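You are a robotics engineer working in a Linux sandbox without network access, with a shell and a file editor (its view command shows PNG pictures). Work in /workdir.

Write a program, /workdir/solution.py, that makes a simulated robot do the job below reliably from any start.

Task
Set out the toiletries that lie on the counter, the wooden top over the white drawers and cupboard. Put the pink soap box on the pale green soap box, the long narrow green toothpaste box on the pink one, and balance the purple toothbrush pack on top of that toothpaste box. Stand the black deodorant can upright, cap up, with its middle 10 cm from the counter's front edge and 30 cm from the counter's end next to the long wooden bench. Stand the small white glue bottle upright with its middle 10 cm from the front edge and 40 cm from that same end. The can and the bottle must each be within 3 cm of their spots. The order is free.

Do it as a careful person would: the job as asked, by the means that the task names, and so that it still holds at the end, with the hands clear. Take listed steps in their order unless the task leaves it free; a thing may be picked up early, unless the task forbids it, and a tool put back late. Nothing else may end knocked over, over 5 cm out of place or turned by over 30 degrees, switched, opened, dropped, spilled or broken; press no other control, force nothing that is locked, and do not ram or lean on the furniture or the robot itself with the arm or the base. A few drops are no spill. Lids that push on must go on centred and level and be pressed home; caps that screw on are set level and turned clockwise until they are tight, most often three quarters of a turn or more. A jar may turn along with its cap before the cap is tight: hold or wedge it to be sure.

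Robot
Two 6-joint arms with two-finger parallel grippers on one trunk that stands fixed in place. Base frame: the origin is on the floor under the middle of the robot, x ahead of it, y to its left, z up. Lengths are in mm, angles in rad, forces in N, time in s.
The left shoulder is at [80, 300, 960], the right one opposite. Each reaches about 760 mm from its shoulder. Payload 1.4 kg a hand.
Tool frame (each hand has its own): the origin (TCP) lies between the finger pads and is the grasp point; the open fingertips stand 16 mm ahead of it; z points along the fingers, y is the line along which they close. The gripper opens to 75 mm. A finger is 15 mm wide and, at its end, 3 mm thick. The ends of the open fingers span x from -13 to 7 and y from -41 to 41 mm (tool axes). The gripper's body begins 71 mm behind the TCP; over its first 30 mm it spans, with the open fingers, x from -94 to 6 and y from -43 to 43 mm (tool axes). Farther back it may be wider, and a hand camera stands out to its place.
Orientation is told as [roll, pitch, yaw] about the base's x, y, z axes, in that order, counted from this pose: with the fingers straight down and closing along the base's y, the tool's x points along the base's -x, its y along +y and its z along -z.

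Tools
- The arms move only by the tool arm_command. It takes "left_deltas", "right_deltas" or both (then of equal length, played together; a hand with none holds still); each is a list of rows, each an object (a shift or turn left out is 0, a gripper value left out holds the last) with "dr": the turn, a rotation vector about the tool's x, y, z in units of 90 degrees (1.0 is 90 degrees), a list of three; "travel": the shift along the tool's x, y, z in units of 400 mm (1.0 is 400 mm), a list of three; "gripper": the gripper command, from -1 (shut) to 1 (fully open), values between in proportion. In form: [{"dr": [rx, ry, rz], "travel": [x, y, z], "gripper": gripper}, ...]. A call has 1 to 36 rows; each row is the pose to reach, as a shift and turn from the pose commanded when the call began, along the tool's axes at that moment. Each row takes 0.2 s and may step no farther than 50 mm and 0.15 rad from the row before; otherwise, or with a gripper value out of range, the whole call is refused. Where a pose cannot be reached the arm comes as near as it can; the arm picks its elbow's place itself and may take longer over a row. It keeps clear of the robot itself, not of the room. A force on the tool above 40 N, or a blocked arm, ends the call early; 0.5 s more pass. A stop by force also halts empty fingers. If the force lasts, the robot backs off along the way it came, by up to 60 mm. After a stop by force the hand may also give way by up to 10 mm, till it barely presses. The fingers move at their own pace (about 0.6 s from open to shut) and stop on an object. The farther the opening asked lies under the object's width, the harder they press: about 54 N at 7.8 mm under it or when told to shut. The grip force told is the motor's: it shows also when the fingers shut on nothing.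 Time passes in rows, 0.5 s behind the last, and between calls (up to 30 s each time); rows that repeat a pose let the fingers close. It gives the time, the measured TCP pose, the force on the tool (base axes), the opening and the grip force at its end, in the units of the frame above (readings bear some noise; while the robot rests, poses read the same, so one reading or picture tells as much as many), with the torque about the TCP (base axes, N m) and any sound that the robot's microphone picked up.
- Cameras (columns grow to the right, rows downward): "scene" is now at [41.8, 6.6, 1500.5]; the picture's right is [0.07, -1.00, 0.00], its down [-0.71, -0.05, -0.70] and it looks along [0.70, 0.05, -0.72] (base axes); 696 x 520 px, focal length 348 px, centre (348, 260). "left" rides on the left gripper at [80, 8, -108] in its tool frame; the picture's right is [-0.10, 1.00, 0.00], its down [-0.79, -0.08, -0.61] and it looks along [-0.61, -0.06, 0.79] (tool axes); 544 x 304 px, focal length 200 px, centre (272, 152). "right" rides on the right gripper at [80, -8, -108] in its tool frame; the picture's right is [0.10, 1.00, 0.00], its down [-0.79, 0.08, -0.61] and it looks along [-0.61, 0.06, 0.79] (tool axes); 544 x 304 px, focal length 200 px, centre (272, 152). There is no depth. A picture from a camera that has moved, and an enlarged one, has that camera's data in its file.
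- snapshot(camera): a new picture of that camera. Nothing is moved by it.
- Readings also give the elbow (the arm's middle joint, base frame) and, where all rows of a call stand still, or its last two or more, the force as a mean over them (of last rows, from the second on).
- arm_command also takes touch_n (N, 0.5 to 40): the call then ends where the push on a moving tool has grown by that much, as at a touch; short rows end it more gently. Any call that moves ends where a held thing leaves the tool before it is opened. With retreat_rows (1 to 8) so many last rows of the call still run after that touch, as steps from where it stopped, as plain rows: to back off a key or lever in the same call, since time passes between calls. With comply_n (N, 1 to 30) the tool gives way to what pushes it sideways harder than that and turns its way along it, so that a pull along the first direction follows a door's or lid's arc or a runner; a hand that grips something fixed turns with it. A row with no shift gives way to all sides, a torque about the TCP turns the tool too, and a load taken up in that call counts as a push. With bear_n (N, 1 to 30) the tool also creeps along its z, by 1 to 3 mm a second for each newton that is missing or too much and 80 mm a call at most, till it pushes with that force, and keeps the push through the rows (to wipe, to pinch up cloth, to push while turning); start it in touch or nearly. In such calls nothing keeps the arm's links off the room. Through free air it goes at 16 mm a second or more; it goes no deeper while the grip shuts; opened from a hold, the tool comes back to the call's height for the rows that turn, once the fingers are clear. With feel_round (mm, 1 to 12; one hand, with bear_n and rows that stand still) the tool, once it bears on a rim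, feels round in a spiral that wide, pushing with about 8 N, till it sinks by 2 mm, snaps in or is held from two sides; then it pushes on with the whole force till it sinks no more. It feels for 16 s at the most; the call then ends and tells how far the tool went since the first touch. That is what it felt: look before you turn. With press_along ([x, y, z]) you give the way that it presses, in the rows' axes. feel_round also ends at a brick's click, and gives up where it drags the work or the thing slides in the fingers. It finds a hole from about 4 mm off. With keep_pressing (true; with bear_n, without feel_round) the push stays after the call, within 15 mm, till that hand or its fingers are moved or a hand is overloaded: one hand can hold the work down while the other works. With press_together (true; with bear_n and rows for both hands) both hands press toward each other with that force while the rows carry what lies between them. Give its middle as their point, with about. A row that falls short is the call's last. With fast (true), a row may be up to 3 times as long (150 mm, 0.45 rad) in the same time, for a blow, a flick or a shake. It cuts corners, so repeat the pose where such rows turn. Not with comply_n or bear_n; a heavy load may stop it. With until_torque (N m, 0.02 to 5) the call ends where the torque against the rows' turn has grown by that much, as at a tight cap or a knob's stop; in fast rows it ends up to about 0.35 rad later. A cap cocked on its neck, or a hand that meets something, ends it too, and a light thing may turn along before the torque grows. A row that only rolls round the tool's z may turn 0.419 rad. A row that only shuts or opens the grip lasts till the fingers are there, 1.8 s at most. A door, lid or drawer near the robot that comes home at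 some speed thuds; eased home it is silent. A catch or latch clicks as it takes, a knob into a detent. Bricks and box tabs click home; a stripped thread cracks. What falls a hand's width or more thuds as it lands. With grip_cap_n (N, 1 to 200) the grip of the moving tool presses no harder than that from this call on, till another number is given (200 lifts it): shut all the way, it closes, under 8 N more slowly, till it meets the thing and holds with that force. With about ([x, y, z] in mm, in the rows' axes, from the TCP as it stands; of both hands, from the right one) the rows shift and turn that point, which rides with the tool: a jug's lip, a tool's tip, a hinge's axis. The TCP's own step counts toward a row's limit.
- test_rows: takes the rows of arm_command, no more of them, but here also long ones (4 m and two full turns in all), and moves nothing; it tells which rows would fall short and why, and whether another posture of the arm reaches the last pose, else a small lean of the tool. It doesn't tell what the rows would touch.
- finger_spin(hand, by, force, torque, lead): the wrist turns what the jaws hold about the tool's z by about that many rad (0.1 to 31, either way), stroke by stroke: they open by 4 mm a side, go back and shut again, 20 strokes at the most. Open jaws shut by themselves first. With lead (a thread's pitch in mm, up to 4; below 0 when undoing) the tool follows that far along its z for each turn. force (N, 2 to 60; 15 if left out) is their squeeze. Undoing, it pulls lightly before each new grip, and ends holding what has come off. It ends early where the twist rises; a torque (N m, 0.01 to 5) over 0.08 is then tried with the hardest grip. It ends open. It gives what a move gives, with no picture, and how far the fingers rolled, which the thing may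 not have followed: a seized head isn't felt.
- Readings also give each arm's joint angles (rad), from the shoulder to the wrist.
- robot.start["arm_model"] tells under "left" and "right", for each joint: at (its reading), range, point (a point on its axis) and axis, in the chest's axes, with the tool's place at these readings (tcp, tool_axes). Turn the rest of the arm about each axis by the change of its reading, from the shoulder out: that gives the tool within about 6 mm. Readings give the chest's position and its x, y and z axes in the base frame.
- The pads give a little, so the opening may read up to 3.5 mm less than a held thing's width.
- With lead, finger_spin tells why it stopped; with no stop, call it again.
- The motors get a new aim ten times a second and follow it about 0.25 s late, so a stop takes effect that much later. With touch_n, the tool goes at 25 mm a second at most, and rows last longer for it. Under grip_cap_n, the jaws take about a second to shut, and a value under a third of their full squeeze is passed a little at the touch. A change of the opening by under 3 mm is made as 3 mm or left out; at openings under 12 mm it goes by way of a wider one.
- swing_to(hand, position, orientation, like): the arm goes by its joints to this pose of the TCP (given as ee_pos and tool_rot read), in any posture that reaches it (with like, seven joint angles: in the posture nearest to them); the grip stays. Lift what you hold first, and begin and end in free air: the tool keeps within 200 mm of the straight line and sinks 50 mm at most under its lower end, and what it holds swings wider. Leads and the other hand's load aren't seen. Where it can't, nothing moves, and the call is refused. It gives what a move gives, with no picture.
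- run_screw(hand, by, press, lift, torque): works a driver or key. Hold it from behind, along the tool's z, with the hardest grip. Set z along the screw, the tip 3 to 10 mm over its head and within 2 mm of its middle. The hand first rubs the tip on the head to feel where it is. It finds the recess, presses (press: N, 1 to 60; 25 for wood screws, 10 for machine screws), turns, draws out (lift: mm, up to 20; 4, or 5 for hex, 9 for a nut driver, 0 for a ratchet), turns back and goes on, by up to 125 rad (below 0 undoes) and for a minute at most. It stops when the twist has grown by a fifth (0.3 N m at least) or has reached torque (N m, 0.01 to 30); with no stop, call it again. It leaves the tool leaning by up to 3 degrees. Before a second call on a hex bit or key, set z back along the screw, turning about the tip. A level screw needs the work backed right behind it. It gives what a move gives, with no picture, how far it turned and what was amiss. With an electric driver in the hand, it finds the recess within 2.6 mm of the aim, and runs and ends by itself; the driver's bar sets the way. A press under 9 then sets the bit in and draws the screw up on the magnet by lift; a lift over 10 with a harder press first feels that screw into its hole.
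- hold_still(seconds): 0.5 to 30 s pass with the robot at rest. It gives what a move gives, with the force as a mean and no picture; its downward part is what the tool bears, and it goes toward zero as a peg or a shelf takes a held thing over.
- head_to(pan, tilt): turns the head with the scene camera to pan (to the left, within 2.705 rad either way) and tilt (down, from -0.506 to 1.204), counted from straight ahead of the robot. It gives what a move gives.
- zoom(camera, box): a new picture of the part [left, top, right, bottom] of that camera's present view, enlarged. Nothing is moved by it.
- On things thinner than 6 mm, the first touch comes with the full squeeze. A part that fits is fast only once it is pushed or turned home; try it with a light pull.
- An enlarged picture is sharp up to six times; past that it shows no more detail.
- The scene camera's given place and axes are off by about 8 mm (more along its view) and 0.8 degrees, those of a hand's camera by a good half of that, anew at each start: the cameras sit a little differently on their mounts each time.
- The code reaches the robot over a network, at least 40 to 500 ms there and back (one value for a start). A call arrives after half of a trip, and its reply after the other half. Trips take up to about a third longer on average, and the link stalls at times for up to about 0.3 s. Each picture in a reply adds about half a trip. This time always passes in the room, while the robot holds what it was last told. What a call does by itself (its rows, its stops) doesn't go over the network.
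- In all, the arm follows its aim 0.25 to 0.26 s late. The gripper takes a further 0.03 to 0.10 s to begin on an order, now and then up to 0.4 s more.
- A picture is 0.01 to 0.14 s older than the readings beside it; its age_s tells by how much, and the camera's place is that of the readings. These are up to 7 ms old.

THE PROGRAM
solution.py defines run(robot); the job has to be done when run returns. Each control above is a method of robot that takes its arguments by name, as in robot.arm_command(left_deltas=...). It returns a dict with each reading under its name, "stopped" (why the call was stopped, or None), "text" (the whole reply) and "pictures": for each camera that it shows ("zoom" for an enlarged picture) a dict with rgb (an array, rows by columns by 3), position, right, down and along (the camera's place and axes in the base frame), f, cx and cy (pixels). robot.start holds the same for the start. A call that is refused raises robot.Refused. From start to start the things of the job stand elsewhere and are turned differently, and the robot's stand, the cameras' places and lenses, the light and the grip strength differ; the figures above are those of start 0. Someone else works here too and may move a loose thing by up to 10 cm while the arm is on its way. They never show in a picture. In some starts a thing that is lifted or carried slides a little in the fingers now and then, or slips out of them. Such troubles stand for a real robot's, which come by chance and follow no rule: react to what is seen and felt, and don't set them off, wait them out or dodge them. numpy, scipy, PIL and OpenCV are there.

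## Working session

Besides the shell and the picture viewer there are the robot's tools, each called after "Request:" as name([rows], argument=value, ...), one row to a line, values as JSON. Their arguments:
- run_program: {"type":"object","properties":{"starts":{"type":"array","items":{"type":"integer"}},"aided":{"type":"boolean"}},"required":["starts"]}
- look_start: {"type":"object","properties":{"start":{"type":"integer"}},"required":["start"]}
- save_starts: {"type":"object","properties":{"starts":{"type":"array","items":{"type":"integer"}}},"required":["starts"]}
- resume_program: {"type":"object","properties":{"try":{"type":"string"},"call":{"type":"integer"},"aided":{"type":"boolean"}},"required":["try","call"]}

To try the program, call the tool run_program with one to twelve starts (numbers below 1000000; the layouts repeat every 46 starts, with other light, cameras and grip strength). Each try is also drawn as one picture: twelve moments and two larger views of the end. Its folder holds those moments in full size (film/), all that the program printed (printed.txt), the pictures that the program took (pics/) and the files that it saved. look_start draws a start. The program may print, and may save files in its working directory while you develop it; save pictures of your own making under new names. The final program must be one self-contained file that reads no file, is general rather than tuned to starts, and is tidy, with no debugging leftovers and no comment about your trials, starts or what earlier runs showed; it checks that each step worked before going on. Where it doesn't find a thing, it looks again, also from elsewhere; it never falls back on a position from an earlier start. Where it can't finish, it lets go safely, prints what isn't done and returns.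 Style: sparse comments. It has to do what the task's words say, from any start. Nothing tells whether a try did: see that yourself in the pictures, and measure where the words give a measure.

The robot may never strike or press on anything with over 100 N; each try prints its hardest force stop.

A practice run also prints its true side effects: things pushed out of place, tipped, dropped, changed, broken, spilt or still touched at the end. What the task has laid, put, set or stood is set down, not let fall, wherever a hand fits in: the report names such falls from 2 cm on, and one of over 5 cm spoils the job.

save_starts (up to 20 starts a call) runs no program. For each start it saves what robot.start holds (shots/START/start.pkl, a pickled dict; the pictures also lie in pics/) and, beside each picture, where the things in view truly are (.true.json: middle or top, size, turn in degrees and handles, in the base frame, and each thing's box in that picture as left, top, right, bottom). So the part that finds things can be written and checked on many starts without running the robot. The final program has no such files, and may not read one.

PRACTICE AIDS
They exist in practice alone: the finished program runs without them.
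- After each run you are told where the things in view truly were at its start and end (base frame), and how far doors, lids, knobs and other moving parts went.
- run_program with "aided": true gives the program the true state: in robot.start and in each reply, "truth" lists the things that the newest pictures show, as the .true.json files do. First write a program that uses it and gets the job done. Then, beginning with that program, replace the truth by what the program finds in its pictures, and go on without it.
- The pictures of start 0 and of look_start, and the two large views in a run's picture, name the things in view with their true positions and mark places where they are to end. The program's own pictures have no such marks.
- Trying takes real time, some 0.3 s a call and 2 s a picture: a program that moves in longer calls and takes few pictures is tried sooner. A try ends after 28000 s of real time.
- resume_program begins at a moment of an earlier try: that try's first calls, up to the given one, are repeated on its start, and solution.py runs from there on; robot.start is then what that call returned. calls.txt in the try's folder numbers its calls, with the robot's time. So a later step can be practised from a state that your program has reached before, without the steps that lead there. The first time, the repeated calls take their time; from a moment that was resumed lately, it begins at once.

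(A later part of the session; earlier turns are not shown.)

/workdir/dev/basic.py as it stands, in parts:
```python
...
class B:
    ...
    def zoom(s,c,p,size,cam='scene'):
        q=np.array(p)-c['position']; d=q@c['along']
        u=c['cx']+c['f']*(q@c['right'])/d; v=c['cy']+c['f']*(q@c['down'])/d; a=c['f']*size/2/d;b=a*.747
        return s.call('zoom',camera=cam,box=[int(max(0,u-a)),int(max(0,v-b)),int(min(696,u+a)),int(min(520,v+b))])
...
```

Request:
run_program(starts=[1041,1042,1043,1044,1045,1047,1048,1049,1050,1051,1052,1053])

```text
start 1041: the program ran to its end; ended at 329 s after 191 calls; force stops 0; side effects: none; picture: runs/032_start1041/film.png
truly, at the start (base frame, mm): soap box middle [483.0, 62.0, 915.0], turned 71.0 degrees; soap box middle [436.0, -155.0, 915.0], turned -73.0 degrees; toothpaste box middle [632.0, -302.0, 917.0], turned 13.0 degrees; toothbrush pack middle [703.0, -195.0, 907.0], turned -21.0 degrees; deodorant can middle [470.0, 278.0, 924.0], turned 180.0 degrees; counter top [668.0, 130.0, 900.0], turned 90.0 degrees; glue bottle middle [572.0, 286.0, 944.0], turned -155.0 degrees; deodorant cap middle [470.0, 328.0, 924.0], turned 180.0 degrees; glue cap middle [572.0, 286.0, 993.0], turned -155.0 degrees; orange juice bottle middle [580.0, 460.0, 1016.0], turned -100.0 degrees; drink can middle [540.0, 560.0, 957.0], turned -100.0 degrees; top drawer unit drawer middle [627.0, 430.0, 781.0], slid to 0.0 (shut 0.0, open 475.0); lid middle [580.0, 460.0, 1129.0], turned -100.0 degrees; right stock cupboard door middle [427.0, -219.0, 511.0], turned to 0.0 degrees (shut 0.0, open 108.0); second drawer unit drawer middle [627.0, 430.0, 637.0], slid to 0.0 (shut 0.0, open 475.0)
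truly, at the end (base frame, mm): soap box middle [438.0, -154.0, 946.0], turned 91.0 degrees; soap box middle [436.0, -155.0, 915.0], turned -73.0 degrees; toothpaste box middle [440.0, -156.0, 979.0], turned 83.0 degrees; toothbrush pack middle [441.0, -155.0, 1003.0], turned 75.0 degrees; deodorant can middle [496.0, 339.0, 958.0], turned 152.0 degrees; counter top [668.0, 130.0, 900.0], turned 90.0 degrees; glue bottle middle [490.0, 238.0, 944.0], turned -154.0 degrees; deodorant cap middle [496.0, 339.0, 1008.0], turned 152.0 degrees; drink can middle [540.0, 560.0, 957.0], turned -100.0 degrees; lid middle [580.0, 460.0, 1129.0], turned -100.0 degrees; orange juice bottle middle [580.0, 460.0, 1016.0], turned -100.0 degrees
truly, parts that move: top drawer unit drawer slides from 0 (shut) to 475 (open) mm: 0 at the start, 0 to 0 on the way, 0 at the end; right stock cupboard door turns from 0 (shut) to 108 (open) degrees: 0 at the start, 0 to 0 on the way, 0 at the end; second drawer unit drawer slides from 0 (shut) to 475 (open) mm: 0 at the start, 0 to 0 on the way, 0 at the end; left stock cupboard door turns from 0 (shut) to 108 (open) degrees: 0 at the start, 0 to 0 on the way, 0 at the end; light switch rocker turns from -7 (shut) to 7 (open) degrees: 7 at the start, 7 to 7 on the way, 7 at the end
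Trying again: the toothpaste box is not where it was seen
Trying again: the fingers do not get round the toothbrush pack
All toiletries are set out.

start 1042: the program ran to its end; ended at 418 s after 205 calls; force stops 0; side effects: none; picture: runs/032_start1042/film.png
truly, at the start (base frame, mm): soap box middle [480.0, 17.0, 915.0], turned -64.0 degrees; soap box middle [488.0, -132.0, 915.0], turned 153.0 degrees; toothpaste box middle [525.0, -323.0, 917.0], turned -18.0 degrees; toothbrush pack middle [648.0, -122.0, 907.0], turned 67.0 degrees; deodorant can middle [520.0, 278.0, 924.0], turned 180.0 degrees; counter top [718.0, 130.0, 900.0], turned 90.0 degrees; glue bottle middle [625.0, 269.0, 944.0], turned -58.0 degrees; glue cap middle [625.0, 269.0, 993.0], turned -59.0 degrees; orange juice bottle middle [630.0, 460.0, 1016.0], turned -100.0 degrees; top drawer unit drawer middle [677.0, 430.0, 781.0], slid to 0.0 (shut 0.0, open 475.0); drink can middle [590.0, 560.0, 957.0], turned -100.0 degrees; lid middle [630.0, 460.0, 1129.0], turned -100.0 degrees; right stock cupboard door middle [477.0, -219.0, 511.0], turned to 0.0 degrees (shut 0.0, open 108.0); second drawer unit drawer middle [677.0, 430.0, 637.0], slid to 0.0 (shut 0.0, open 475.0); left stock cupboard door middle [477.0, 79.0, 511.0], turned to 0.0 degrees (shut 0.0, open 108.0)
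truly, at the end (base frame, mm): soap box middle [489.0, -133.0, 946.0], turned -27.0 degrees; soap box middle [488.0, -132.0, 915.0], turned 153.0 degrees; toothpaste box middle [486.0, -130.0, 979.0], turned -28.0 degrees; toothbrush pack middle [493.0, -127.0, 1003.0], turned -31.0 degrees; deodorant can middle [545.0, 340.0, 958.0], turned 174.0 degrees; counter top [718.0, 130.0, 900.0], turned 90.0 degrees; glue bottle middle [541.0, 240.0, 944.0], turned 142.0 degrees; deodorant cap middle [545.0, 340.0, 1008.0], turned 174.0 degrees; drink can middle [590.0, 560.0, 957.0], turned -100.0 degrees
truly, parts that move: top drawer unit drawer slides from 0 (shut) to 475 (open) mm: 0 at the start, 0 to 0 on the way, 0 at the end; right stock cupboard door turns from 0 (shut) to 108 (open) degrees: 0 at the start, 0 to 0 on the way, 0 at the end; second drawer unit drawer slides from 0 (shut) to 475 (open) mm: 0 at the start, 0 to 0 on the way, 0 at the end; left stock cupboard door turns from 0 (shut) to 108 (open) degrees: 0 at the start, 0 to 0 on the way, 0 at the end
Trying again: stopped in row 8 (left hand): the held thing left the tool; the commanded pose is now the measured one
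Trying again: the green soap box is not where it was seen
All toiletries are set out.

start 1043: the program ran to its end; ended at 466 s after 250 calls; force stops 0; side effects: none; picture: runs/032_start1043/film.png
truly, at the start (base frame, mm): soap box middle [491.0, -92.0, 915.0], turned -142.0 degrees; soap box middle [492.0, -203.0, 915.0], turned -176.0 degrees; toothpaste box middle [517.0, -318.0, 917.0], turned 30.0 degrees; toothbrush pack middle [647.0, -122.0, 907.0], turned 60.0 degrees; deodorant can middle [520.0, 228.0, 924.0], turned 180.0 degrees; counter top [718.0, 80.0, 900.0], turned 90.0 degrees; glue bottle middle [639.0, 236.0, 944.0], turned -54.0 degrees; deodorant cap middle [520.0, 278.0, 924.0], turned 180.0 degrees; glue cap middle [639.0, 236.0, 993.0], turned -54.0 degrees; orange juice bottle middle [630.0, 410.0, 1016.0], turned -100.0 degrees; drink can middle [590.0, 510.0, 957.0], turned -100.0 degrees; top drawer unit drawer middle [677.0, 380.0, 781.0], slid to 0.0 (shut 0.0, open 475.0); lid middle [630.0, 410.0, 1129.0], turned -100.0 degrees; second drawer unit drawer middle [677.0, 380.0, 637.0], slid to 0.0 (shut 0.0, open 475.0); right stock cupboard door middle [477.0, -269.0, 511.0], turned to 0.0 degrees (shut 0.0, open 108.0)
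truly, at the end (base frame, mm): soap box middle [493.0, -202.0, 946.0], turned -176.0 degrees; soap box middle [492.0, -203.0, 915.0], turned -176.0 degrees; toothpaste box middle [491.0, -203.0, 979.0], turned 4.0 degrees; toothbrush pack middle [492.0, -205.0, 1003.0], turned 3.0 degrees; deodorant can middle [543.0, 287.0, 958.0], turned 164.0 degrees; counter top [718.0, 80.0, 900.0], turned 90.0 degrees; glue bottle middle [541.0, 188.0, 944.0], turned -55.0 degrees
truly, parts that move: top drawer unit drawer slides from 0 (shut) to 475 (open) mm: 0 at the start, 0 to 0 on the way, 0 at the end; second drawer unit drawer slides from 0 (shut) to 475 (open) mm: 0 at the start, 0 to 0 on the way, 0 at the end; right stock cupboard door turns from 0 (shut) to 108 (open) degrees: 0 at the start, 0 to 0 on the way, 0 at the end; left stock cupboard door turns from 0 (shut) to 108 (open) degrees: 0 at the start, 0 to 0 on the way, 0 at the end
Trying again: the toothbrush pack is not where it was seen
Trying again: the grip on the toothbrush pack is wrong
All toiletries are set out.

start 1044: the program ran to its end; ended at 293 s after 171 calls; force stops 0; side effects: none; picture: runs/032_start1044/film.png
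truly, at the start (base frame, mm): soap box middle [480.0, 39.0, 915.0], turned -142.0 degrees; soap box middle [425.0, -280.0, 915.0], turned 175.0 degrees; toothpaste box middle [518.0, -405.0, 917.0], turned -138.0 degrees; toothbrush pack middle [704.0, -230.0, 907.0], turned -81.0 degrees; deodorant can middle [470.0, 178.0, 924.0], turned 180.0 degrees; counter top [668.0, 30.0, 900.0], turned 90.0 degrees; glue bottle middle [582.0, 214.0, 944.0], turned -30.0 degrees; deodorant cap middle [470.0, 228.0, 924.0], turned 180.0 degrees; drink can middle [540.0, 460.0, 957.0], turned -100.0 degrees; orange juice bottle middle [580.0, 360.0, 1016.0], turned -100.0 degrees; glue cap middle [582.0, 214.0, 993.0], turned -30.0 degrees; top drawer unit drawer middle [627.0, 330.0, 781.0], slid to 0.0 (shut 0.0, open 475.0); lid middle [580.0, 360.0, 1129.0], turned -100.0 degrees; right stock cupboard door middle [427.0, -319.0, 511.0], turned to 0.0 degrees (shut 0.0, open 108.0); second drawer unit drawer middle [627.0, 330.0, 637.0], slid to 0.0 (shut 0.0, open 475.0)
truly, at the end (base frame, mm): soap box middle [426.0, -281.0, 946.0], turned 175.0 degrees; soap box middle [425.0, -280.0, 915.0], turned 175.0 degrees; toothpaste box middle [425.0, -281.0, 979.0], turned 174.0 degrees; toothbrush pack middle [426.0, -281.0, 1003.0], turned -6.0 degrees; deodorant can middle [490.0, 240.0, 958.0], turned 154.0 degrees; counter top [668.0, 30.0, 900.0], turned 90.0 degrees; glue bottle middle [490.0, 137.0, 944.0], turned -48.0 degrees; drink can middle [540.0, 460.0, 957.0], turned -100.0 degrees; deodorant cap middle [490.0, 240.0, 1008.0], turned 154.0 degrees
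truly, parts that move: top drawer unit drawer slides from 0 (shut) to 475 (open) mm: 0 at the start, 0 to 0 on the way, 0 at the end; right stock cupboard door turns from 0 (shut) to 108 (open) degrees: 0 at the start, 0 to 0 on the way, 0 at the end; second drawer unit drawer slides from 0 (shut) to 475 (open) mm: 0 at the start, 0 to 0 on the way, 0 at the end; parcel scale tare button slides from 0 (shut) to 2 (open) mm: -0 at the start, -0 to -0 on the way, -0 at the end; left stock cupboard door turns from 0 (shut) to 108 (open) degrees: 0 at the start, 0 to 0 on the way, 0 at the end
All toiletries are set out.

start 1045: the program ran to its end; ended at 339 s after 174 calls; force stops 0; side effects: none; picture: runs/032_start1045/film.png
truly, at the start (base frame, mm): soap box middle [483.0, 98.0, 915.0], turned -78.0 degrees; soap box middle [474.0, -19.0, 915.0], turned 170.0 degrees; toothpaste box middle [431.0, -211.0, 917.0], turned 101.0 degrees; toothbrush pack middle [656.0, -202.0, 907.0], turned 89.0 degrees; deodorant can middle [470.0, 328.0, 924.0], turned 180.0 degrees; counter top [668.0, 180.0, 900.0], turned 90.0 degrees; glue bottle middle [575.0, 281.0, 944.0], turned 168.0 degrees; glue cap middle [575.0, 281.0, 993.0], turned 168.0 degrees; orange juice bottle middle [580.0, 510.0, 1016.0], turned -100.0 degrees; top drawer unit drawer middle [627.0, 480.0, 781.0], slid to 0.0 (shut 0.0, open 475.0); drink can middle [540.0, 610.0, 957.0], turned -100.0 degrees; right stock cupboard door middle [427.0, -169.0, 511.0], turned to 0.0 degrees (shut 0.0, open 108.0); lid middle [580.0, 510.0, 1129.0], turned -100.0 degrees; left stock cupboard door middle [427.0, 129.0, 511.0], turned to 0.0 degrees (shut 0.0, open 108.0);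 second drawer unit drawer middle [627.0, 480.0, 637.0], slid to 0.0 (shut 0.0, open 475.0)
truly, at the end (base frame, mm): soap box middle [474.0, -20.0, 946.0], turned -10.0 degrees; soap box middle [474.0, -19.0, 915.0], turned 170.0 degrees; toothpaste box middle [475.0, -17.0, 979.0], turned -9.0 degrees; toothbrush pack middle [474.0, -17.0, 1003.0], turned -9.0 degrees; deodorant can middle [490.0, 386.0, 958.0], turned 54.0 degrees; counter top [668.0, 180.0, 900.0], turned 90.0 degrees; glue bottle middle [491.0, 290.0, 944.0], turned -157.0 degrees; deodorant cap middle [490.0, 386.0, 1008.0], turned 54.0 degrees; drink can middle [540.0, 610.0, 957.0], turned -100.0 degrees; glue cap middle [491.0, 290.0, 993.0], turned -157.0 degrees; lid middle [580.0, 510.0, 1129.0], turned -100.0 degrees; orange juice bottle middle [580.0, 510.0, 1016.0], turned -100.0 degrees
truly, parts that move: top drawer unit drawer slides from 0 (shut) to 475 (open) mm: 0 at the start, 0 to 0 on the way, 0 at the end; right stock cupboard door turns from 0 (shut) to 108 (open) degrees: 0 at the start, 0 to 0 on the way, 0 at the end; left stock cupboard door turns from 0 (shut) to 108 (open) degrees: 0 at the start, 0 to 0 on the way, 0 at the end; second drawer unit drawer slides from 0 (shut) to 475 (open) mm: 0 at the start, 0 to 0 on the way, 0 at the end
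All toiletries are set out.

start 1047: the program ran to its end; ended at 360 s after 202 calls; force stops 0; side effects: none; picture: runs/032_start1047/film.png
truly, at the start (base frame, mm): soap box middle [508.0, -5.0, 915.0], turned -47.0 degrees; soap box middle [495.0, -129.0, 915.0], turned 17.0 degrees; toothpaste box middle [579.0, -337.0, 917.0], turned -159.0 degrees; toothbrush pack middle [675.0, -120.0, 907.0], turned 81.0 degrees; deodorant can middle [520.0, 228.0, 924.0], turned 180.0 degrees; counter top [718.0, 80.0, 900.0], turned 90.0 degrees; glue bottle middle [666.0, 213.0, 944.0], turned 147.0 degrees; deodorant cap middle [520.0, 278.0, 924.0], turned 180.0 degrees; orange juice bottle middle [630.0, 410.0, 1016.0], turned -100.0 degrees; drink can middle [590.0, 510.0, 957.0], turned -100.0 degrees; glue cap middle [666.0, 213.0, 993.0], turned 147.0 degrees; top drawer unit drawer middle [677.0, 380.0, 781.0], slid to 0.0 (shut 0.0, open 475.0); lid middle [630.0, 410.0, 1129.0], turned -100.0 degrees; second drawer unit drawer middle [677.0, 380.0, 637.0], slid to 0.0 (shut 0.0, open 475.0); right stock cupboard door middle [477.0, -269.0, 511.0], turned to 0.0 degrees (shut 0.0, open 108.0)
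truly, at the end (base frame, mm): soap box middle [494.0, -132.0, 946.0], turned 0.0 degrees; soap box middle [495.0, -129.0, 915.0], turned 17.0 degrees; toothpaste box middle [493.0, -133.0, 979.0], turned 180.0 degrees; toothbrush pack middle [495.0, -135.0, 1003.0], turned 0.0 degrees; deodorant can middle [544.0, 290.0, 958.0], turned 159.0 degrees; counter top [718.0, 80.0, 900.0], turned 90.0 degrees; glue bottle middle [544.0, 185.0, 944.0], turned -168.0 degrees; drink can middle [590.0, 510.0, 957.0], turned -100.0 degrees; deodorant cap middle [544.0, 290.0, 1008.0], turned 159.0 degrees
truly, parts that move: top drawer unit drawer slides from 0 (shut) to 475 (open) mm: 0 at the start, 0 to 0 on the way, 0 at the end; second drawer unit drawer slides from 0 (shut) to 475 (open) mm: 0 at the start, 0 to 0 on the way, 0 at the end; right stock cupboard door turns from 0 (shut) to 108 (open) degrees: 0 at the start, 0 to 0 on the way, 0 at the end; left stock cupboard door turns from 0 (shut) to 108 (open) degrees: 0 at the start, 0 to 0 on the way, 0 at the end
All toiletries are set out.

start 1048: the program ran to its end; ended at 371 s after 178 calls; force stops 0; side effects: none; picture: runs/032_start1048/film.png
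truly, at the start (base frame, mm): soap box middle [462.0, 76.0, 915.0], turned 43.0 degrees; soap box middle [464.0, -75.0, 915.0], turned 73.0 degrees; toothpaste box middle [497.0, -341.0, 917.0], turned 80.0 degrees; toothbrush pack middle [706.0, -252.0, 907.0], turned 119.0 degrees; deodorant can middle [470.0, 228.0, 924.0], turned 180.0 degrees; counter top [668.0, 80.0, 900.0], turned 90.0 degrees; glue bottle middle [610.0, 167.0, 944.0], turned -16.0 degrees; deodorant cap middle [470.0, 278.0, 924.0], turned 180.0 degrees; orange juice bottle middle [580.0, 410.0, 1016.0], turned -100.0 degrees; drink can middle [540.0, 510.0, 957.0], turned -100.0 degrees; top drawer unit drawer middle [627.0, 380.0, 781.0], slid to 0.0 (shut 0.0, open 475.0); glue cap middle [610.0, 167.0, 993.0], turned -16.0 degrees; lid middle [580.0, 410.0, 1129.0], turned -100.0 degrees; right stock cupboard door middle [427.0, -269.0, 511.0], turned to 0.0 degrees (shut 0.0, open 108.0); second drawer unit drawer middle [627.0, 380.0, 637.0], slid to 0.0 (shut 0.0, open 475.0)
truly, at the end (base frame, mm): soap box middle [468.0, -74.0, 946.0], turned 72.0 degrees; soap box middle [464.0, -75.0, 915.0], turned 73.0 degrees; toothpaste box middle [468.0, -74.0, 979.0], turned 72.0 degrees; toothbrush pack middle [468.0, -68.0, 1003.0], turned -108.0 degrees; deodorant can middle [491.0, 293.0, 958.0], turned 163.0 degrees; counter top [668.0, 80.0, 900.0], turned 90.0 degrees; glue bottle middle [493.0, 187.0, 944.0], turned -11.0 degrees; drink can middle [540.0, 510.0, 957.0], turned -100.0 degrees; deodorant cap middle [491.0, 293.0, 1008.0], turned 163.0 degrees; lid middle [580.0, 410.0, 1129.0], turned -100.0 degrees
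truly, parts that move: top drawer unit drawer slides from 0 (shut) to 475 (open) mm: 0 at the start, 0 to 0 on the way, 0 at the end; right stock cupboard door turns from 0 (shut) to 108 (open) degrees: 0 at the start, 0 to 0 on the way, 0 at the end; second drawer unit drawer slides from 0 (shut) to 475 (open) mm: 0 at the start, 0 to 0 on the way, 0 at the end; left stock cupboard door turns from 0 (shut) to 108 (open) degrees: 0 at the start, 0 to 0 on the way, 0 at the end; light switch rocker turns from -7 (shut) to 7 (open) degrees: 7 at the start, 7 to 7 on the way, 7 at the end
Trying again: the glue bottle is not where it was seen
All toiletries are set out.

start 1049: the program ran to its end; ended at 432 s after 223 calls; force stops 0; side effects: none; picture: runs/032_start1049/film.png
truly, at the start (base frame, mm): soap box middle [472.0, 46.0, 915.0], turned 43.0 degrees; soap box middle [472.0, -120.0, 915.0], turned 24.0 degrees; toothpaste box middle [530.0, -283.0, 917.0], turned -119.0 degrees; toothbrush pack middle [712.0, -225.0, 907.0], turned 148.0 degrees; deodorant can middle [470.0, 278.0, 924.0], turned 180.0 degrees; counter top [668.0, 130.0, 900.0], turned 90.0 degrees; glue bottle middle [606.0, 180.0, 944.0], turned 103.0 degrees; deodorant cap middle [470.0, 328.0, 924.0], turned 180.0 degrees; orange juice bottle middle [580.0, 460.0, 1016.0], turned -100.0 degrees; glue cap middle [606.0, 180.0, 993.0], turned 103.0 degrees; drink can middle [540.0, 560.0, 957.0], turned -100.0 degrees; top drawer unit drawer middle [627.0, 430.0, 781.0], slid to 0.0 (shut 0.0, open 475.0); right stock cupboard door middle [427.0, -219.0, 511.0], turned to 0.0 degrees (shut 0.0, open 108.0); lid middle [580.0, 460.0, 1129.0], turned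 -100.0 degrees; second drawer unit drawer middle [627.0, 430.0, 637.0], slid to 0.0 (shut 0.0, open 475.0)
truly, at the end (base frame, mm): soap box middle [473.0, -122.0, 946.0], turned 24.0 degrees; soap box middle [472.0, -120.0, 915.0], turned 24.0 degrees; toothpaste box middle [474.0, -123.0, 979.0], turned -155.0 degrees; toothbrush pack middle [478.0, -122.0, 1003.0], turned -155.0 degrees; deodorant can middle [491.0, 337.0, 958.0], turned 171.0 degrees; counter top [668.0, 130.0, 900.0], turned 90.0 degrees; glue bottle middle [492.0, 231.0, 944.0], turned 176.0 degrees; deodorant cap middle [491.0, 337.0, 1008.0], turned 171.0 degrees; drink can middle [540.0, 560.0, 957.0], turned -100.0 degrees; lid middle [580.0, 460.0, 1129.0], turned -100.0 degrees; orange juice bottle middle [580.0, 460.0, 1016.0], turned -100.0 degrees
truly, parts that move: top drawer unit drawer slides from 0 (shut) to 475 (open) mm: 0 at the start, 0 to 0 on the way, 0 at the end; right stock cupboard door turns from 0 (shut) to 108 (open) degrees: 0 at the start, 0 to 0 on the way, 0 at the end; second drawer unit drawer slides from 0 (shut) to 475 (open) mm: 0 at the start, 0 to 0 on the way, 0 at the end; left stock cupboard door turns from 0 (shut) to 108 (open) degrees: 0 at the start, 0 to 0 on the way, 0 at the end; light switch rocker turns from -7 (shut) to 7 (open) degrees: 7 at the start, 7 to 7 on the way, 7 at the end
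All toiletries are set out.

start 1050: the program ran to its end; ended at 363 s after 216 calls; force stops 0; side effects: none; picture: runs/032_start1050/film.png
truly, at the start (base frame, mm): soap box middle [497.0, 83.0, 915.0], turned -64.0 degrees; soap box middle [486.0, -143.0, 915.0], turned 4.0 degrees; toothpaste box middle [519.0, -370.0, 917.0], turned 157.0 degrees; toothbrush pack middle [693.0, -171.0, 907.0], turned -130.0 degrees; deodorant can middle [520.0, 228.0, 924.0], turned 180.0 degrees; counter top [718.0, 80.0, 900.0], turned 90.0 degrees; glue bottle middle [622.0, 244.0, 944.0], turned 136.0 degrees; deodorant cap middle [520.0, 278.0, 924.0], turned 180.0 degrees; glue cap middle [622.0, 244.0, 993.0], turned 136.0 degrees; orange juice bottle middle [630.0, 410.0, 1016.0], turned -100.0 degrees; drink can middle [590.0, 510.0, 957.0], turned -100.0 degrees; top drawer unit drawer middle [677.0, 380.0, 781.0], slid to 0.0 (shut 0.0, open 475.0); lid middle [630.0, 410.0, 1129.0], turned -100.0 degrees; second drawer unit drawer middle [677.0, 380.0, 637.0], slid to 0.0 (shut 0.0, open 475.0); right stock cupboard door middle [477.0, -269.0, 511.0], turned to 0.0 degrees (shut 0.0, open 108.0)
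truly, at the end (base frame, mm): soap box middle [485.0, -142.0, 946.0], turned 5.0 degrees; soap box middle [486.0, -143.0, 915.0], turned 4.0 degrees; toothpaste box middle [483.0, -143.0, 979.0], turned -176.0 degrees; toothbrush pack middle [484.0, -142.0, 1003.0], turned -175.0 degrees; deodorant can middle [545.0, 290.0, 958.0], turned 167.0 degrees; counter top [718.0, 80.0, 900.0], turned 90.0 degrees; glue bottle middle [542.0, 186.0, 944.0], turned 128.0 degrees
truly, parts that move: top drawer unit drawer slides from 0 (shut) to 475 (open) mm: 0 at the start, 0 to 0 on the way, 0 at the end; second drawer unit drawer slides from 0 (shut) to 475 (open) mm: 0 at the start, 0 to 0 on the way, 0 at the end; right stock cupboard door turns from 0 (shut) to 108 (open) degrees: 0 at the start, 0 to 0 on the way, 0 at the end; left stock cupboard door turns from 0 (shut) to 108 (open) degrees: 0 at the start, 0 to 0 on the way, 0 at the end
Trying again: the deodorant can cannot be reached that way
Trying again: the toothpaste box is not where it was seen
All toiletries are set out.

start 1051: the program ran to its end; ended at 364 s after 197 calls; force stops 0; side effects: none; picture: runs/032_start1051/film.png
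truly, at the start (base frame, mm): soap box middle [518.0, 77.0, 915.0], turned 117.0 degrees; soap box middle [494.0, -65.0, 915.0], turned -128.0 degrees; toothpaste box middle [500.0, -247.0, 917.0], turned 177.0 degrees; toothbrush pack middle [748.0, -121.0, 907.0], turned 107.0 degrees; deodorant can middle [520.0, 328.0, 924.0], turned 180.0 degrees; counter top [718.0, 180.0, 900.0], turned 90.0 degrees; glue bottle middle [658.0, 299.0, 944.0], turned 72.0 degrees; deodorant cap middle [520.0, 378.0, 924.0], turned 180.0 degrees; glue cap middle [658.0, 299.0, 993.0], turned 72.0 degrees; orange juice bottle middle [630.0, 510.0, 1016.0], turned -100.0 degrees; top drawer unit drawer middle [677.0, 480.0, 781.0], slid to 0.0 (shut 0.0, open 475.0); drink can middle [590.0, 610.0, 957.0], turned -100.0 degrees; lid middle [630.0, 510.0, 1129.0], turned -100.0 degrees; second drawer unit drawer middle [677.0, 480.0, 637.0], slid to 0.0 (shut 0.0, open 475.0); left stock cupboard door middle [477.0, 129.0, 511.0], turned to 0.0 degrees (shut 0.0, open 108.0); right stock cupboard door middle [477.0, -169.0, 511.0], turned to 0.0 degrees (shut 0.0, open 108.0)
truly, at the end (base frame, mm): soap box middle [496.0, -66.0, 946.0], turned 103.0 degrees; soap box middle [494.0, -65.0, 915.0], turned -128.0 degrees; toothpaste box middle [498.0, -66.0, 979.0], turned -92.0 degrees; toothbrush pack middle [500.0, -69.0, 1003.0], turned 97.0 degrees; deodorant can middle [541.0, 393.0, 958.0], turned -177.0 degrees; counter top [718.0, 180.0, 900.0], turned 90.0 degrees; glue bottle middle [548.0, 285.0, 944.0], turned 78.0 degrees; deodorant cap middle [541.0, 393.0, 1008.0], turned -177.0 degrees
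truly, parts that move: top drawer unit drawer slides from 0 (shut) to 475 (open) mm: 0 at the start, 0 to 0 on the way, 0 at the end; second drawer unit drawer slides from 0 (shut) to 475 (open) mm: 0 at the start, 0 to 0 on the way, 0 at the end; left stock cupboard door turns from 0 (shut) to 108 (open) degrees: 0 at the start, 0 to 0 on the way, 0 at the end; right stock cupboard door turns from 0 (shut) to 108 (open) degrees: 0 at the start, 0 to 0 on the way, 0 at the end; light switch rocker turns from -7 (shut) to 7 (open) degrees: 7 at the start, 7 to 7 on the way, 7 at the end
All toiletries are set out.

start 1052: the program ran to its end; ended at 276 s after 167 calls; force stops 0; side effects: none; picture: runs/032_start1052/film.png
truly, at the start (base frame, mm): soap box middle [477.0, 50.0, 915.0], turned -154.0 degrees; soap box middle [441.0, -68.0, 915.0], turned -92.0 degrees; toothpaste box middle [488.0, -314.0, 917.0], turned 52.0 degrees; toothbrush pack middle [694.0, -186.0, 907.0], turned -136.0 degrees; deodorant can middle [470.0, 278.0, 924.0], turned 180.0 degrees; counter top [668.0, 130.0, 900.0], turned 90.0 degrees; glue bottle middle [597.0, 164.0, 944.0], turned -92.0 degrees; deodorant cap middle [470.0, 328.0, 924.0], turned 180.0 degrees; orange juice bottle middle [580.0, 460.0, 1016.0], turned -100.0 degrees; glue cap middle [597.0, 164.0, 993.0], turned -92.0 degrees; drink can middle [540.0, 560.0, 957.0], turned -100.0 degrees; top drawer unit drawer middle [627.0, 430.0, 781.0], slid to 0.0 (shut 0.0, open 475.0); lid middle [580.0, 460.0, 1129.0], turned -100.0 degrees; right stock cupboard door middle [427.0, -219.0, 511.0], turned to 0.0 degrees (shut 0.0, open 108.0); second drawer unit drawer middle [627.0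, 430.0, 637.0], slid to 0.0 (shut 0.0, open 475.0)
truly, at the end (base frame, mm): soap box middle [443.0, -69.0, 946.0], turned -92.0 degrees; soap box middle [441.0, -68.0, 915.0], turned -92.0 degrees; toothpaste box middle [445.0, -70.0, 979.0], turned 88.0 degrees; toothbrush pack middle [448.0, -70.0, 1003.0], turned -93.0 degrees; deodorant can middle [493.0, 336.0, 958.0], turned 164.0 degrees; counter top [668.0, 130.0, 900.0], turned 90.0 degrees; glue bottle middle [492.0, 234.0, 944.0], turned -16.0 degrees; deodorant cap middle [493.0, 336.0, 1008.0], turned 164.0 degrees; drink can middle [540.0, 560.0, 957.0], turned -100.0 degrees; lid middle [580.0, 460.0, 1129.0], turned -100.0 degrees; orange juice bottle middle [580.0, 460.0, 1016.0], turned -100.0 degrees; glue cap middle [492.0, 234.0, 993.0], turned -16.0 degrees
truly, parts that move: top drawer unit drawer slides from 0 (shut) to 475 (open) mm: 0 at the start, 0 to 0 on the way, 0 at the end; right stock cupboard door turns from 0 (shut) to 108 (open) degrees: 0 at the start, 0 to 0 on the way, 0 at the end; second drawer unit drawer slides from 0 (shut) to 475 (open) mm: 0 at the start, 0 to 0 on the way, 0 at the end; left stock cupboard door turns from 0 (shut) to 108 (open) degrees: 0 at the start, 0 to 0 on the way, 0 at the end; light switch rocker turns from -7 (shut) to 7 (open) degrees: 7 at the start, 7 to 7 on the way, 7 at the end
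All toiletries are set out.

start 1053: the program ran to its end; ended at 299 s after 188 calls; force stops 0; side effects: none; picture: runs/032_start1053/film.png
truly, at the start (base frame, mm): soap box middle [461.0, 22.0, 915.0], turned -110.0 degrees; soap box middle [438.0, -141.0, 915.0], turned 105.0 degrees; toothpaste box middle [475.0, -291.0, 917.0], turned 33.0 degrees; toothbrush pack middle [712.0, -201.0, 907.0], turned -175.0 degrees; deodorant can middle [470.0, 278.0, 924.0], turned 180.0 degrees; counter top [668.0, 130.0, 900.0], turned 90.0 degrees; glue bottle middle [575.0, 169.0, 944.0], turned -133.0 degrees; deodorant cap middle [470.0, 328.0, 924.0], turned 180.0 degrees; glue cap middle [575.0, 169.0, 993.0], turned -133.0 degrees; orange juice bottle middle [580.0, 460.0, 1016.0], turned -100.0 degrees; drink can middle [540.0, 560.0, 957.0], turned -100.0 degrees; top drawer unit drawer middle [627.0, 430.0, 781.0], slid to 0.0 (shut 0.0, open 475.0); right stock cupboard door middle [427.0, -219.0, 511.0], turned to 0.0 degrees (shut 0.0, open 108.0); lid middle [580.0, 460.0, 1129.0], turned -100.0 degrees; second drawer unit drawer middle [627.0, 430.0, 637.0], slid to 0.0 (shut 0.0, open 475.0)
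truly, at the end (base frame, mm): soap box middle [438.0, -140.0, 946.0], turned -91.0 degrees; soap box middle [438.0, -141.0, 915.0], turned 105.0 degrees; toothpaste box middle [439.0, -141.0, 979.0], turned 89.0 degrees; toothbrush pack middle [439.0, -143.0, 1003.0], turned -98.0 degrees; deodorant can middle [493.0, 344.0, 958.0], turned 172.0 degrees; counter top [668.0, 130.0, 900.0], turned 90.0 degrees; glue bottle middle [494.0, 239.0, 944.0], turned -168.0 degrees; deodorant cap middle [493.0, 344.0, 1008.0], turned 172.0 degrees; drink can middle [540.0, 560.0, 957.0], turned -100.0 degrees; lid middle [580.0, 460.0, 1129.0], turned -100.0 degrees; orange juice bottle middle [580.0, 460.0, 1016.0], turned -100.0 degrees
truly, parts that move: top drawer unit drawer slides from 0 (shut) to 475 (open) mm: 0 at the start, 0 to 0 on the way, 0 at the end; right stock cupboard door turns from 0 (shut) to 108 (open) degrees: 0 at the start, 0 to 0 on the way, 0 at the end; second drawer unit drawer slides from 0 (shut) to 475 (open) mm: 0 at the start, 0 to 0 on the way, 0 at the end; left stock cupboard door turns from 0 (shut) to 108 (open) degrees: 0 at the start, 0 to 0 on the way, 0 at the end; light switch rocker turns from -7 (shut) to 7 (open) degrees: 7 at the start, 7 to 7 on the way, 7 at the end
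Trying again: the grip on the toothbrush pack is wrong
All toiletries are set out.
```

```bash
cd /workdir && ls runs/032_start1043 && ls runs/032_start1043/pics | tail -6 && python - <<'E'
import glob, cv2, numpy as np
ims=[]
for r in ['030_start1030','032_start1043','032_start1050','032_start1051']:
    fs=sorted(f for f in glob.glob(f'runs/{r}/pics/*zoom*') if not f.endswith('.json'))
    print(r, len(fs), fs[-1] if fs else None)
    if fs:
        im=cv2.imread(fs[-1]); im=cv2.resize(im,(696,520)); cv2.putText(im,r,(8,24),0,0.8,(0,0,255),2); ims.append(im)
if len(ims)==4:
    cv2.imwrite('/tmp/ends.jpg',np.vstack([np.hstack(ims[:2]),np.hstack(ims[2:])]))
E
```

```text
calls.txt
film
film.png
pics
printed.txt
solution.py
282_right.json
282_right.png
288_zoom.json
288_zoom.png
289_zoom.json
289_zoom.png
030_start1030 19 runs/030_start1030/pics/209_zoom.png
032_start1043 31 runs/032_start1043/pics/289_zoom.png
032_start1050 21 runs/032_start1050/pics/252_zoom.png
032_start1051 20 runs/032_start1051/pics/231_zoom.png
```

```bash
cd /workdir && cat dev/lg.py | head -40; head -c 1500 runs/032_start1053/calls.txt
```

```text
import pickle,sys,numpy as np
d,h,a,b=sys.argv[1],sys.argv[2],int(sys.argv[3]),int(sys.argv[4])
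L=pickle.load(open(f'runs/{d}/log.pkl','rb'))
for i in range(a-1,b):
    n,k,r=L[i]
    if n=='arm_command':
        q=np.degrees(r[h+'_joint angles']).round(1)[[0,1,3,4,5,6]]
        print(i+1,r['time_s'],k or '',r[h+'_ee_pos'],np.degrees(r[h+'_tool_rot']).round(1),q,'F',r[h+'_wrist_force'],r[h+'_gripper_width'],[l for l in r['text'].split('\n') if ':' not in l[:22] or 'note' in l[:22] or 'reach' in l])
1 2.0 s arm_command
2 5.8 s arm_command
3 6.7 s arm_command
4 6.8 s snapshot
5 6.9 s zoom
6 9.1 s arm_command
7 12.8 s arm_command
8 13.8 s arm_command
9 13.9 s snapshot
10 14.0 s zoom
11 15.2 s head_to
12 15.3 s snapshot
13 15.5 s zoom
14 15.7 s zoom
15 18.8 s zoom
16 18.9 s zoom
17 19.0 s zoom
18 19.2 s zoom
19 19.3 s zoom
20 19.4 s zoom
21 20.7 s arm_command
22 24.9 s arm_command
23 28.9 s arm_command
24 28.9 s snapshot
25 30.9 s arm_command
26 31.8 s arm_command
27 32.8 s arm_command
28 32.9 s snapshot
29 34.0 s arm_command
30 34.1 s snapshot
31 36.1 s arm_command
32 37.1 s arm_command
33 38.1 s arm_command
34 38.2 s snapshot
35 40.2 s arm_command
36 42.4 s arm_command
37 42.5 s snapshot
38 46.1 s arm_command
39 49.0 s arm_command
40 49.1 s snapshot
41 51.1 s arm_command
42 51.2 s snapshot
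43 53.3 s arm_command
44 55.1 s arm_command
45 56.7 s arm_command
46 58.7 s arm_command
47 62.8 s arm_command
48 66.4 s arm_command
49 70.0 s arm_command
50 73.6 s arm_command
51 73.7 s zoom
52 74.1 s zoom
53 75.8 s arm_command
54 79.0 s arm_command
55 82.2 s arm_command
56 85.2 s arm_command
57 85.2 s snapshot
58 87.1 s arm_command
59 88.1 s arm_command
60 88.2 s snapshot
61 90.2 s arm_command
62 91.2 s arm_command
63 91.3 s snapshot
64 94.4 s arm_command
65 96.4 s arm_command
66 96.5 s snapshot
67 98.7 s arm_command
68 98.7 s snapshot
69 101.0 s arm_command
70 101.9 s arm_command
71 102.9 s arm_command
72 103.0 s snapshot
73 105.2 s arm_command
74 106.9 s arm_command
75 108.7 s arm_co
```

View /tmp/ends.jpg

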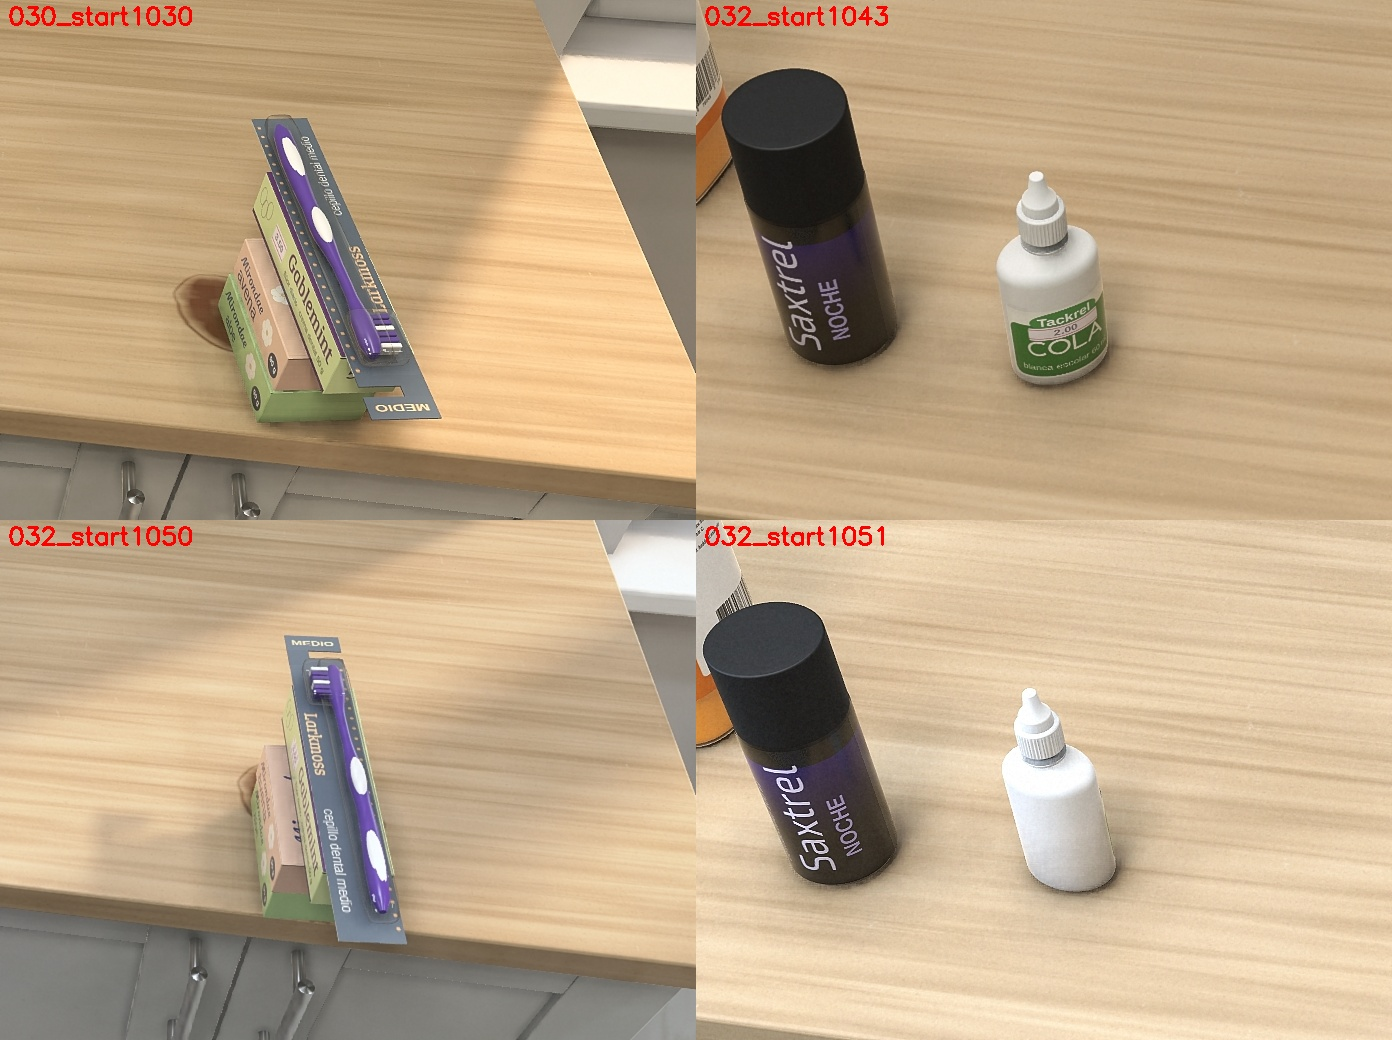

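```bash
cd /workdir && for r in 032_start1053 032_start1043 030_start1036 032_start1041; do echo $r; ls runs/$r/pics | grep png | tail -32 | tr '\n' ' '; echo; done
```

```text
032_start1053
083_left.png 088_left.png 098_zoom.png 099_zoom.png 106_right.png 108_right.png 112_right.png 116_right.png 118_right.png 123_right.png 125_right.png 132_zoom.png 137_right.png 139_right.png 144_right.png 147_right.png 150_right.png 154_right.png 161_zoom.png 167_right.png 172_right.png 174_right.png 178_right.png 187_zoom.png 193_right.png 197_right.png 202_right.png 206_right.png 209_right.png 214_right.png 221_zoom.png 222_zoom.png 
032_start1043
175_zoom.png 180_right.png 182_right.png 184_right.png 188_right.png 190_right.png 193_right.png 200_zoom.png 201_zoom.png 205_right.png 208_right.png 211_right.png 214_right.png 216_right.png 219_right.png 226_zoom.png 227_zoom.png 228_zoom.png 234_right.png 238_right.png 242_right.png 254_zoom.png 255_zoom.png 261_right.png 265_right.png 267_right.png 271_right.png 277_right.png 279_right.png 282_right.png 288_zoom.png 289_zoom.png 
030_start1036
126_right.png 128_right.png 136_zoom.png 137_zoom.png 143_left.png 146_left.png 149_left.png 152_left.png 155_left.png 158_left.png 167_zoom.png 172_right.png 176_right.png 180_right.png 184_right.png 186_right.png 190_right.png 197_zoom.png 203_right.png 207_zoom.png 212_right.png 214_right.png 218_right.png 229_zoom.png 234_right.png 238_right.png 241_right.png 246_right.png 250_right.png 253_right.png 256_right.png 263_zoom.png 
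032_start1041
088_left.png 091_left.png 100_zoom.png 106_right.png 111_right.png 113_right.png 117_right.png 119_right.png 123_right.png 125_right.png 133_zoom.png 138_right.png 142_zoom.png 143_zoom.png 148_right.png 152_right.png 155_right.png 159_right.png 161_right.png 165_right.png 174_zoom.png 180_right.png 184_right.png 192_zoom.png 198_right.png 202_right.png 204_right.png 209_right.png 212_right.png 216_right.png 220_right.png 226_zoom.png 
```

```bash
cd /workdir && python - <<'E'
import glob, cv2, numpy as np
ims=[]
for r in ['030_start1030','032_start1050']:
    fs=sorted(glob.glob(f'runs/{r}/pics/*zoom.png'))
    im=cv2.resize(cv2.imread(fs[-2]),(696,520)); cv2.putText(im,r,(8,24),0,0.8,(0,0,255),2); ims.append(im)
top=np.hstack(ims)
g=[]
for r,n in [('032_start1053','178'),('032_start1043','242'),('030_start1036','218'),('032_start1053','202')]:
    im=cv2.imread(f'runs/{r}/pics/{n}_right.png')[60:240,150:391]; im=cv2.resize(im,(696,520),interpolation=cv2.INTER_CUBIC); cv2.putText(im,r+' '+n,(8,24),0,0.8,(0,0,255),2); g.append(im)
cv2.imwrite('/tmp/ends2.jpg',np.vstack([top,np.hstack(g[:2]),np.hstack(g[2:])]))
E
```

```text
(no output)
```

View /tmp/ends2.jpg

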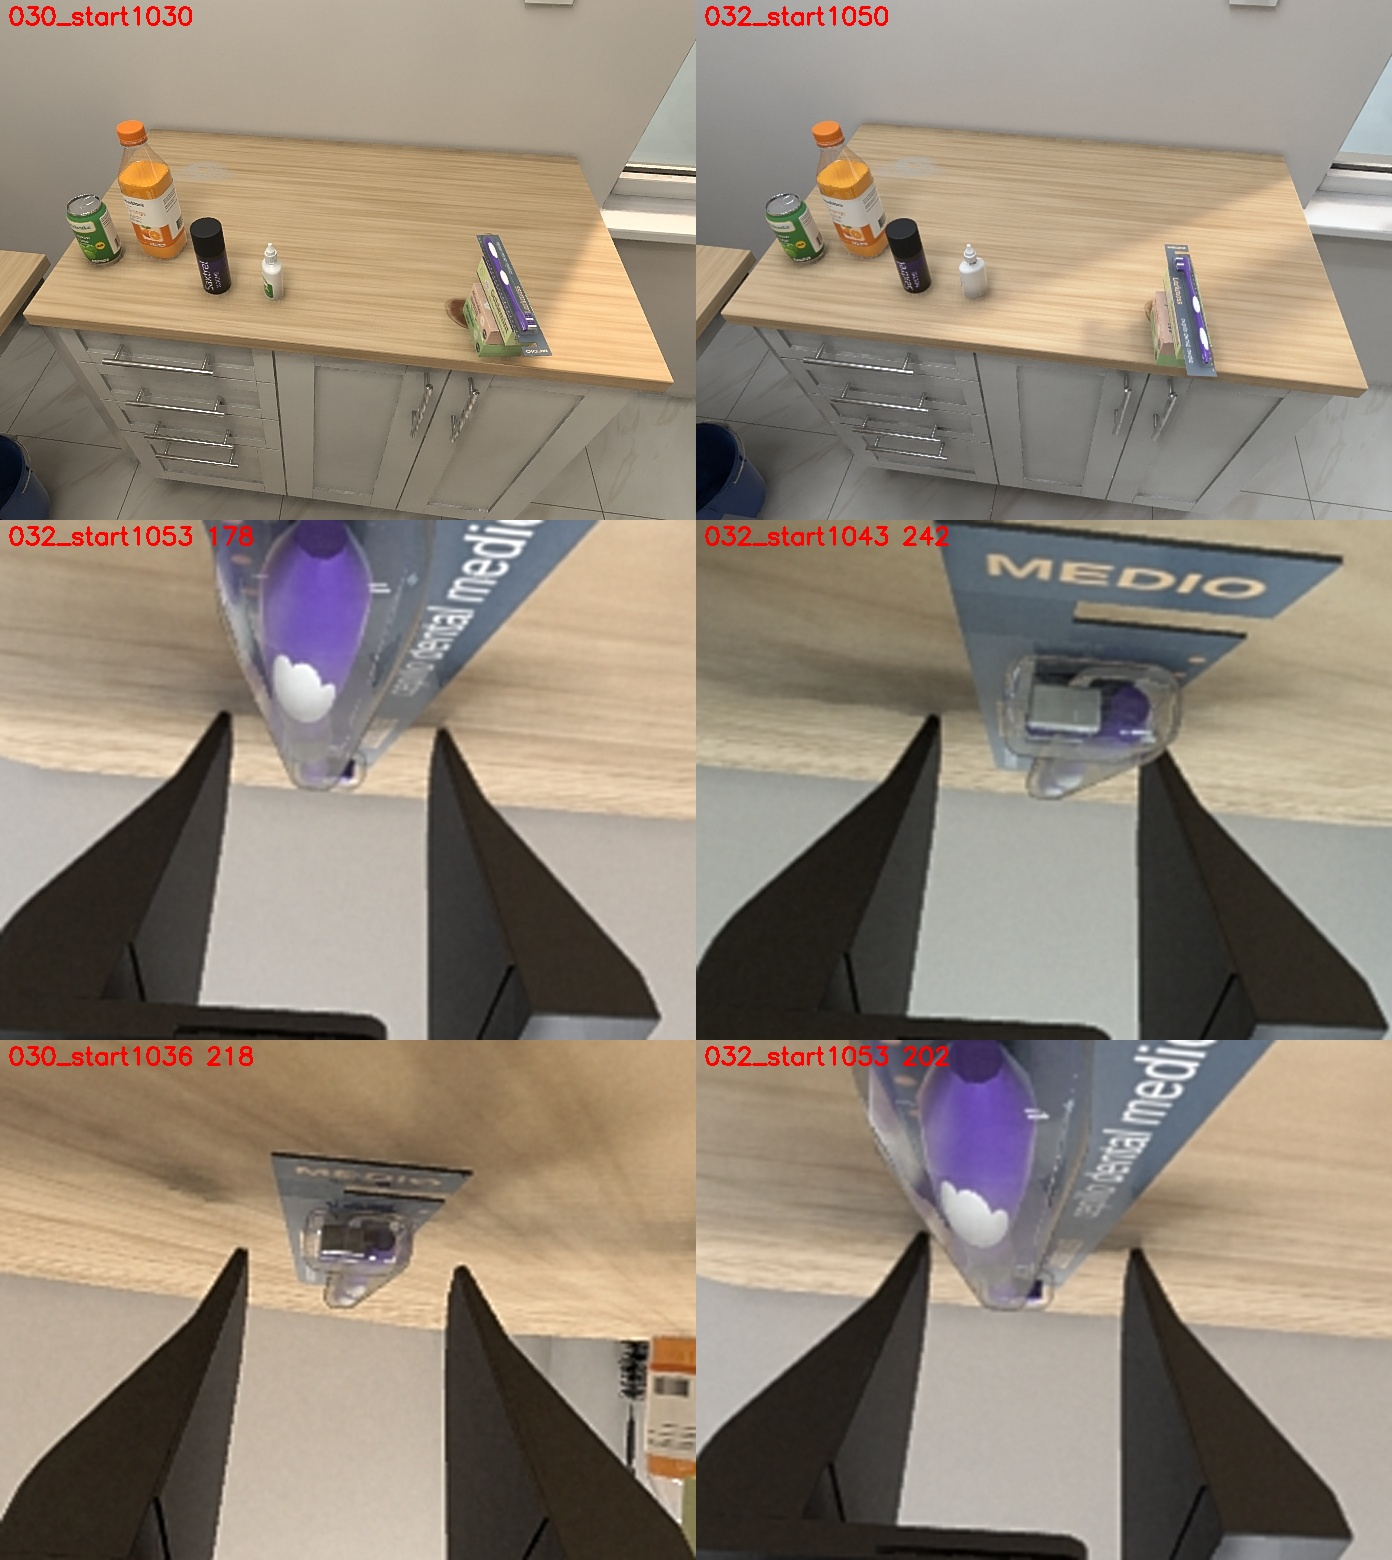

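```bash
cd /workdir && cmp solution.py runs/032_start1053/solution.py && cmp solution.py runs/030_start1029/solution.py && echo identical; grep -c . solution.py; grep -l "left the tool\|slipped out" runs/03[02]_*/printed.txt; echo; grep -l "grip on the\|do not get round" runs/03[02]_*/printed.txt; echo; grep -l "All toiletries" runs/03[02]_*/printed.txt | wc -l
```

```text
identical
1478
runs/030_start1029/printed.txt
runs/030_start1034/printed.txt
runs/030_start1035/printed.txt
runs/032_start1042/printed.txt

runs/030_start1036/printed.txt
runs/032_start1041/printed.txt
runs/032_start1043/printed.txt
runs/032_start1053/printed.txt

24
```

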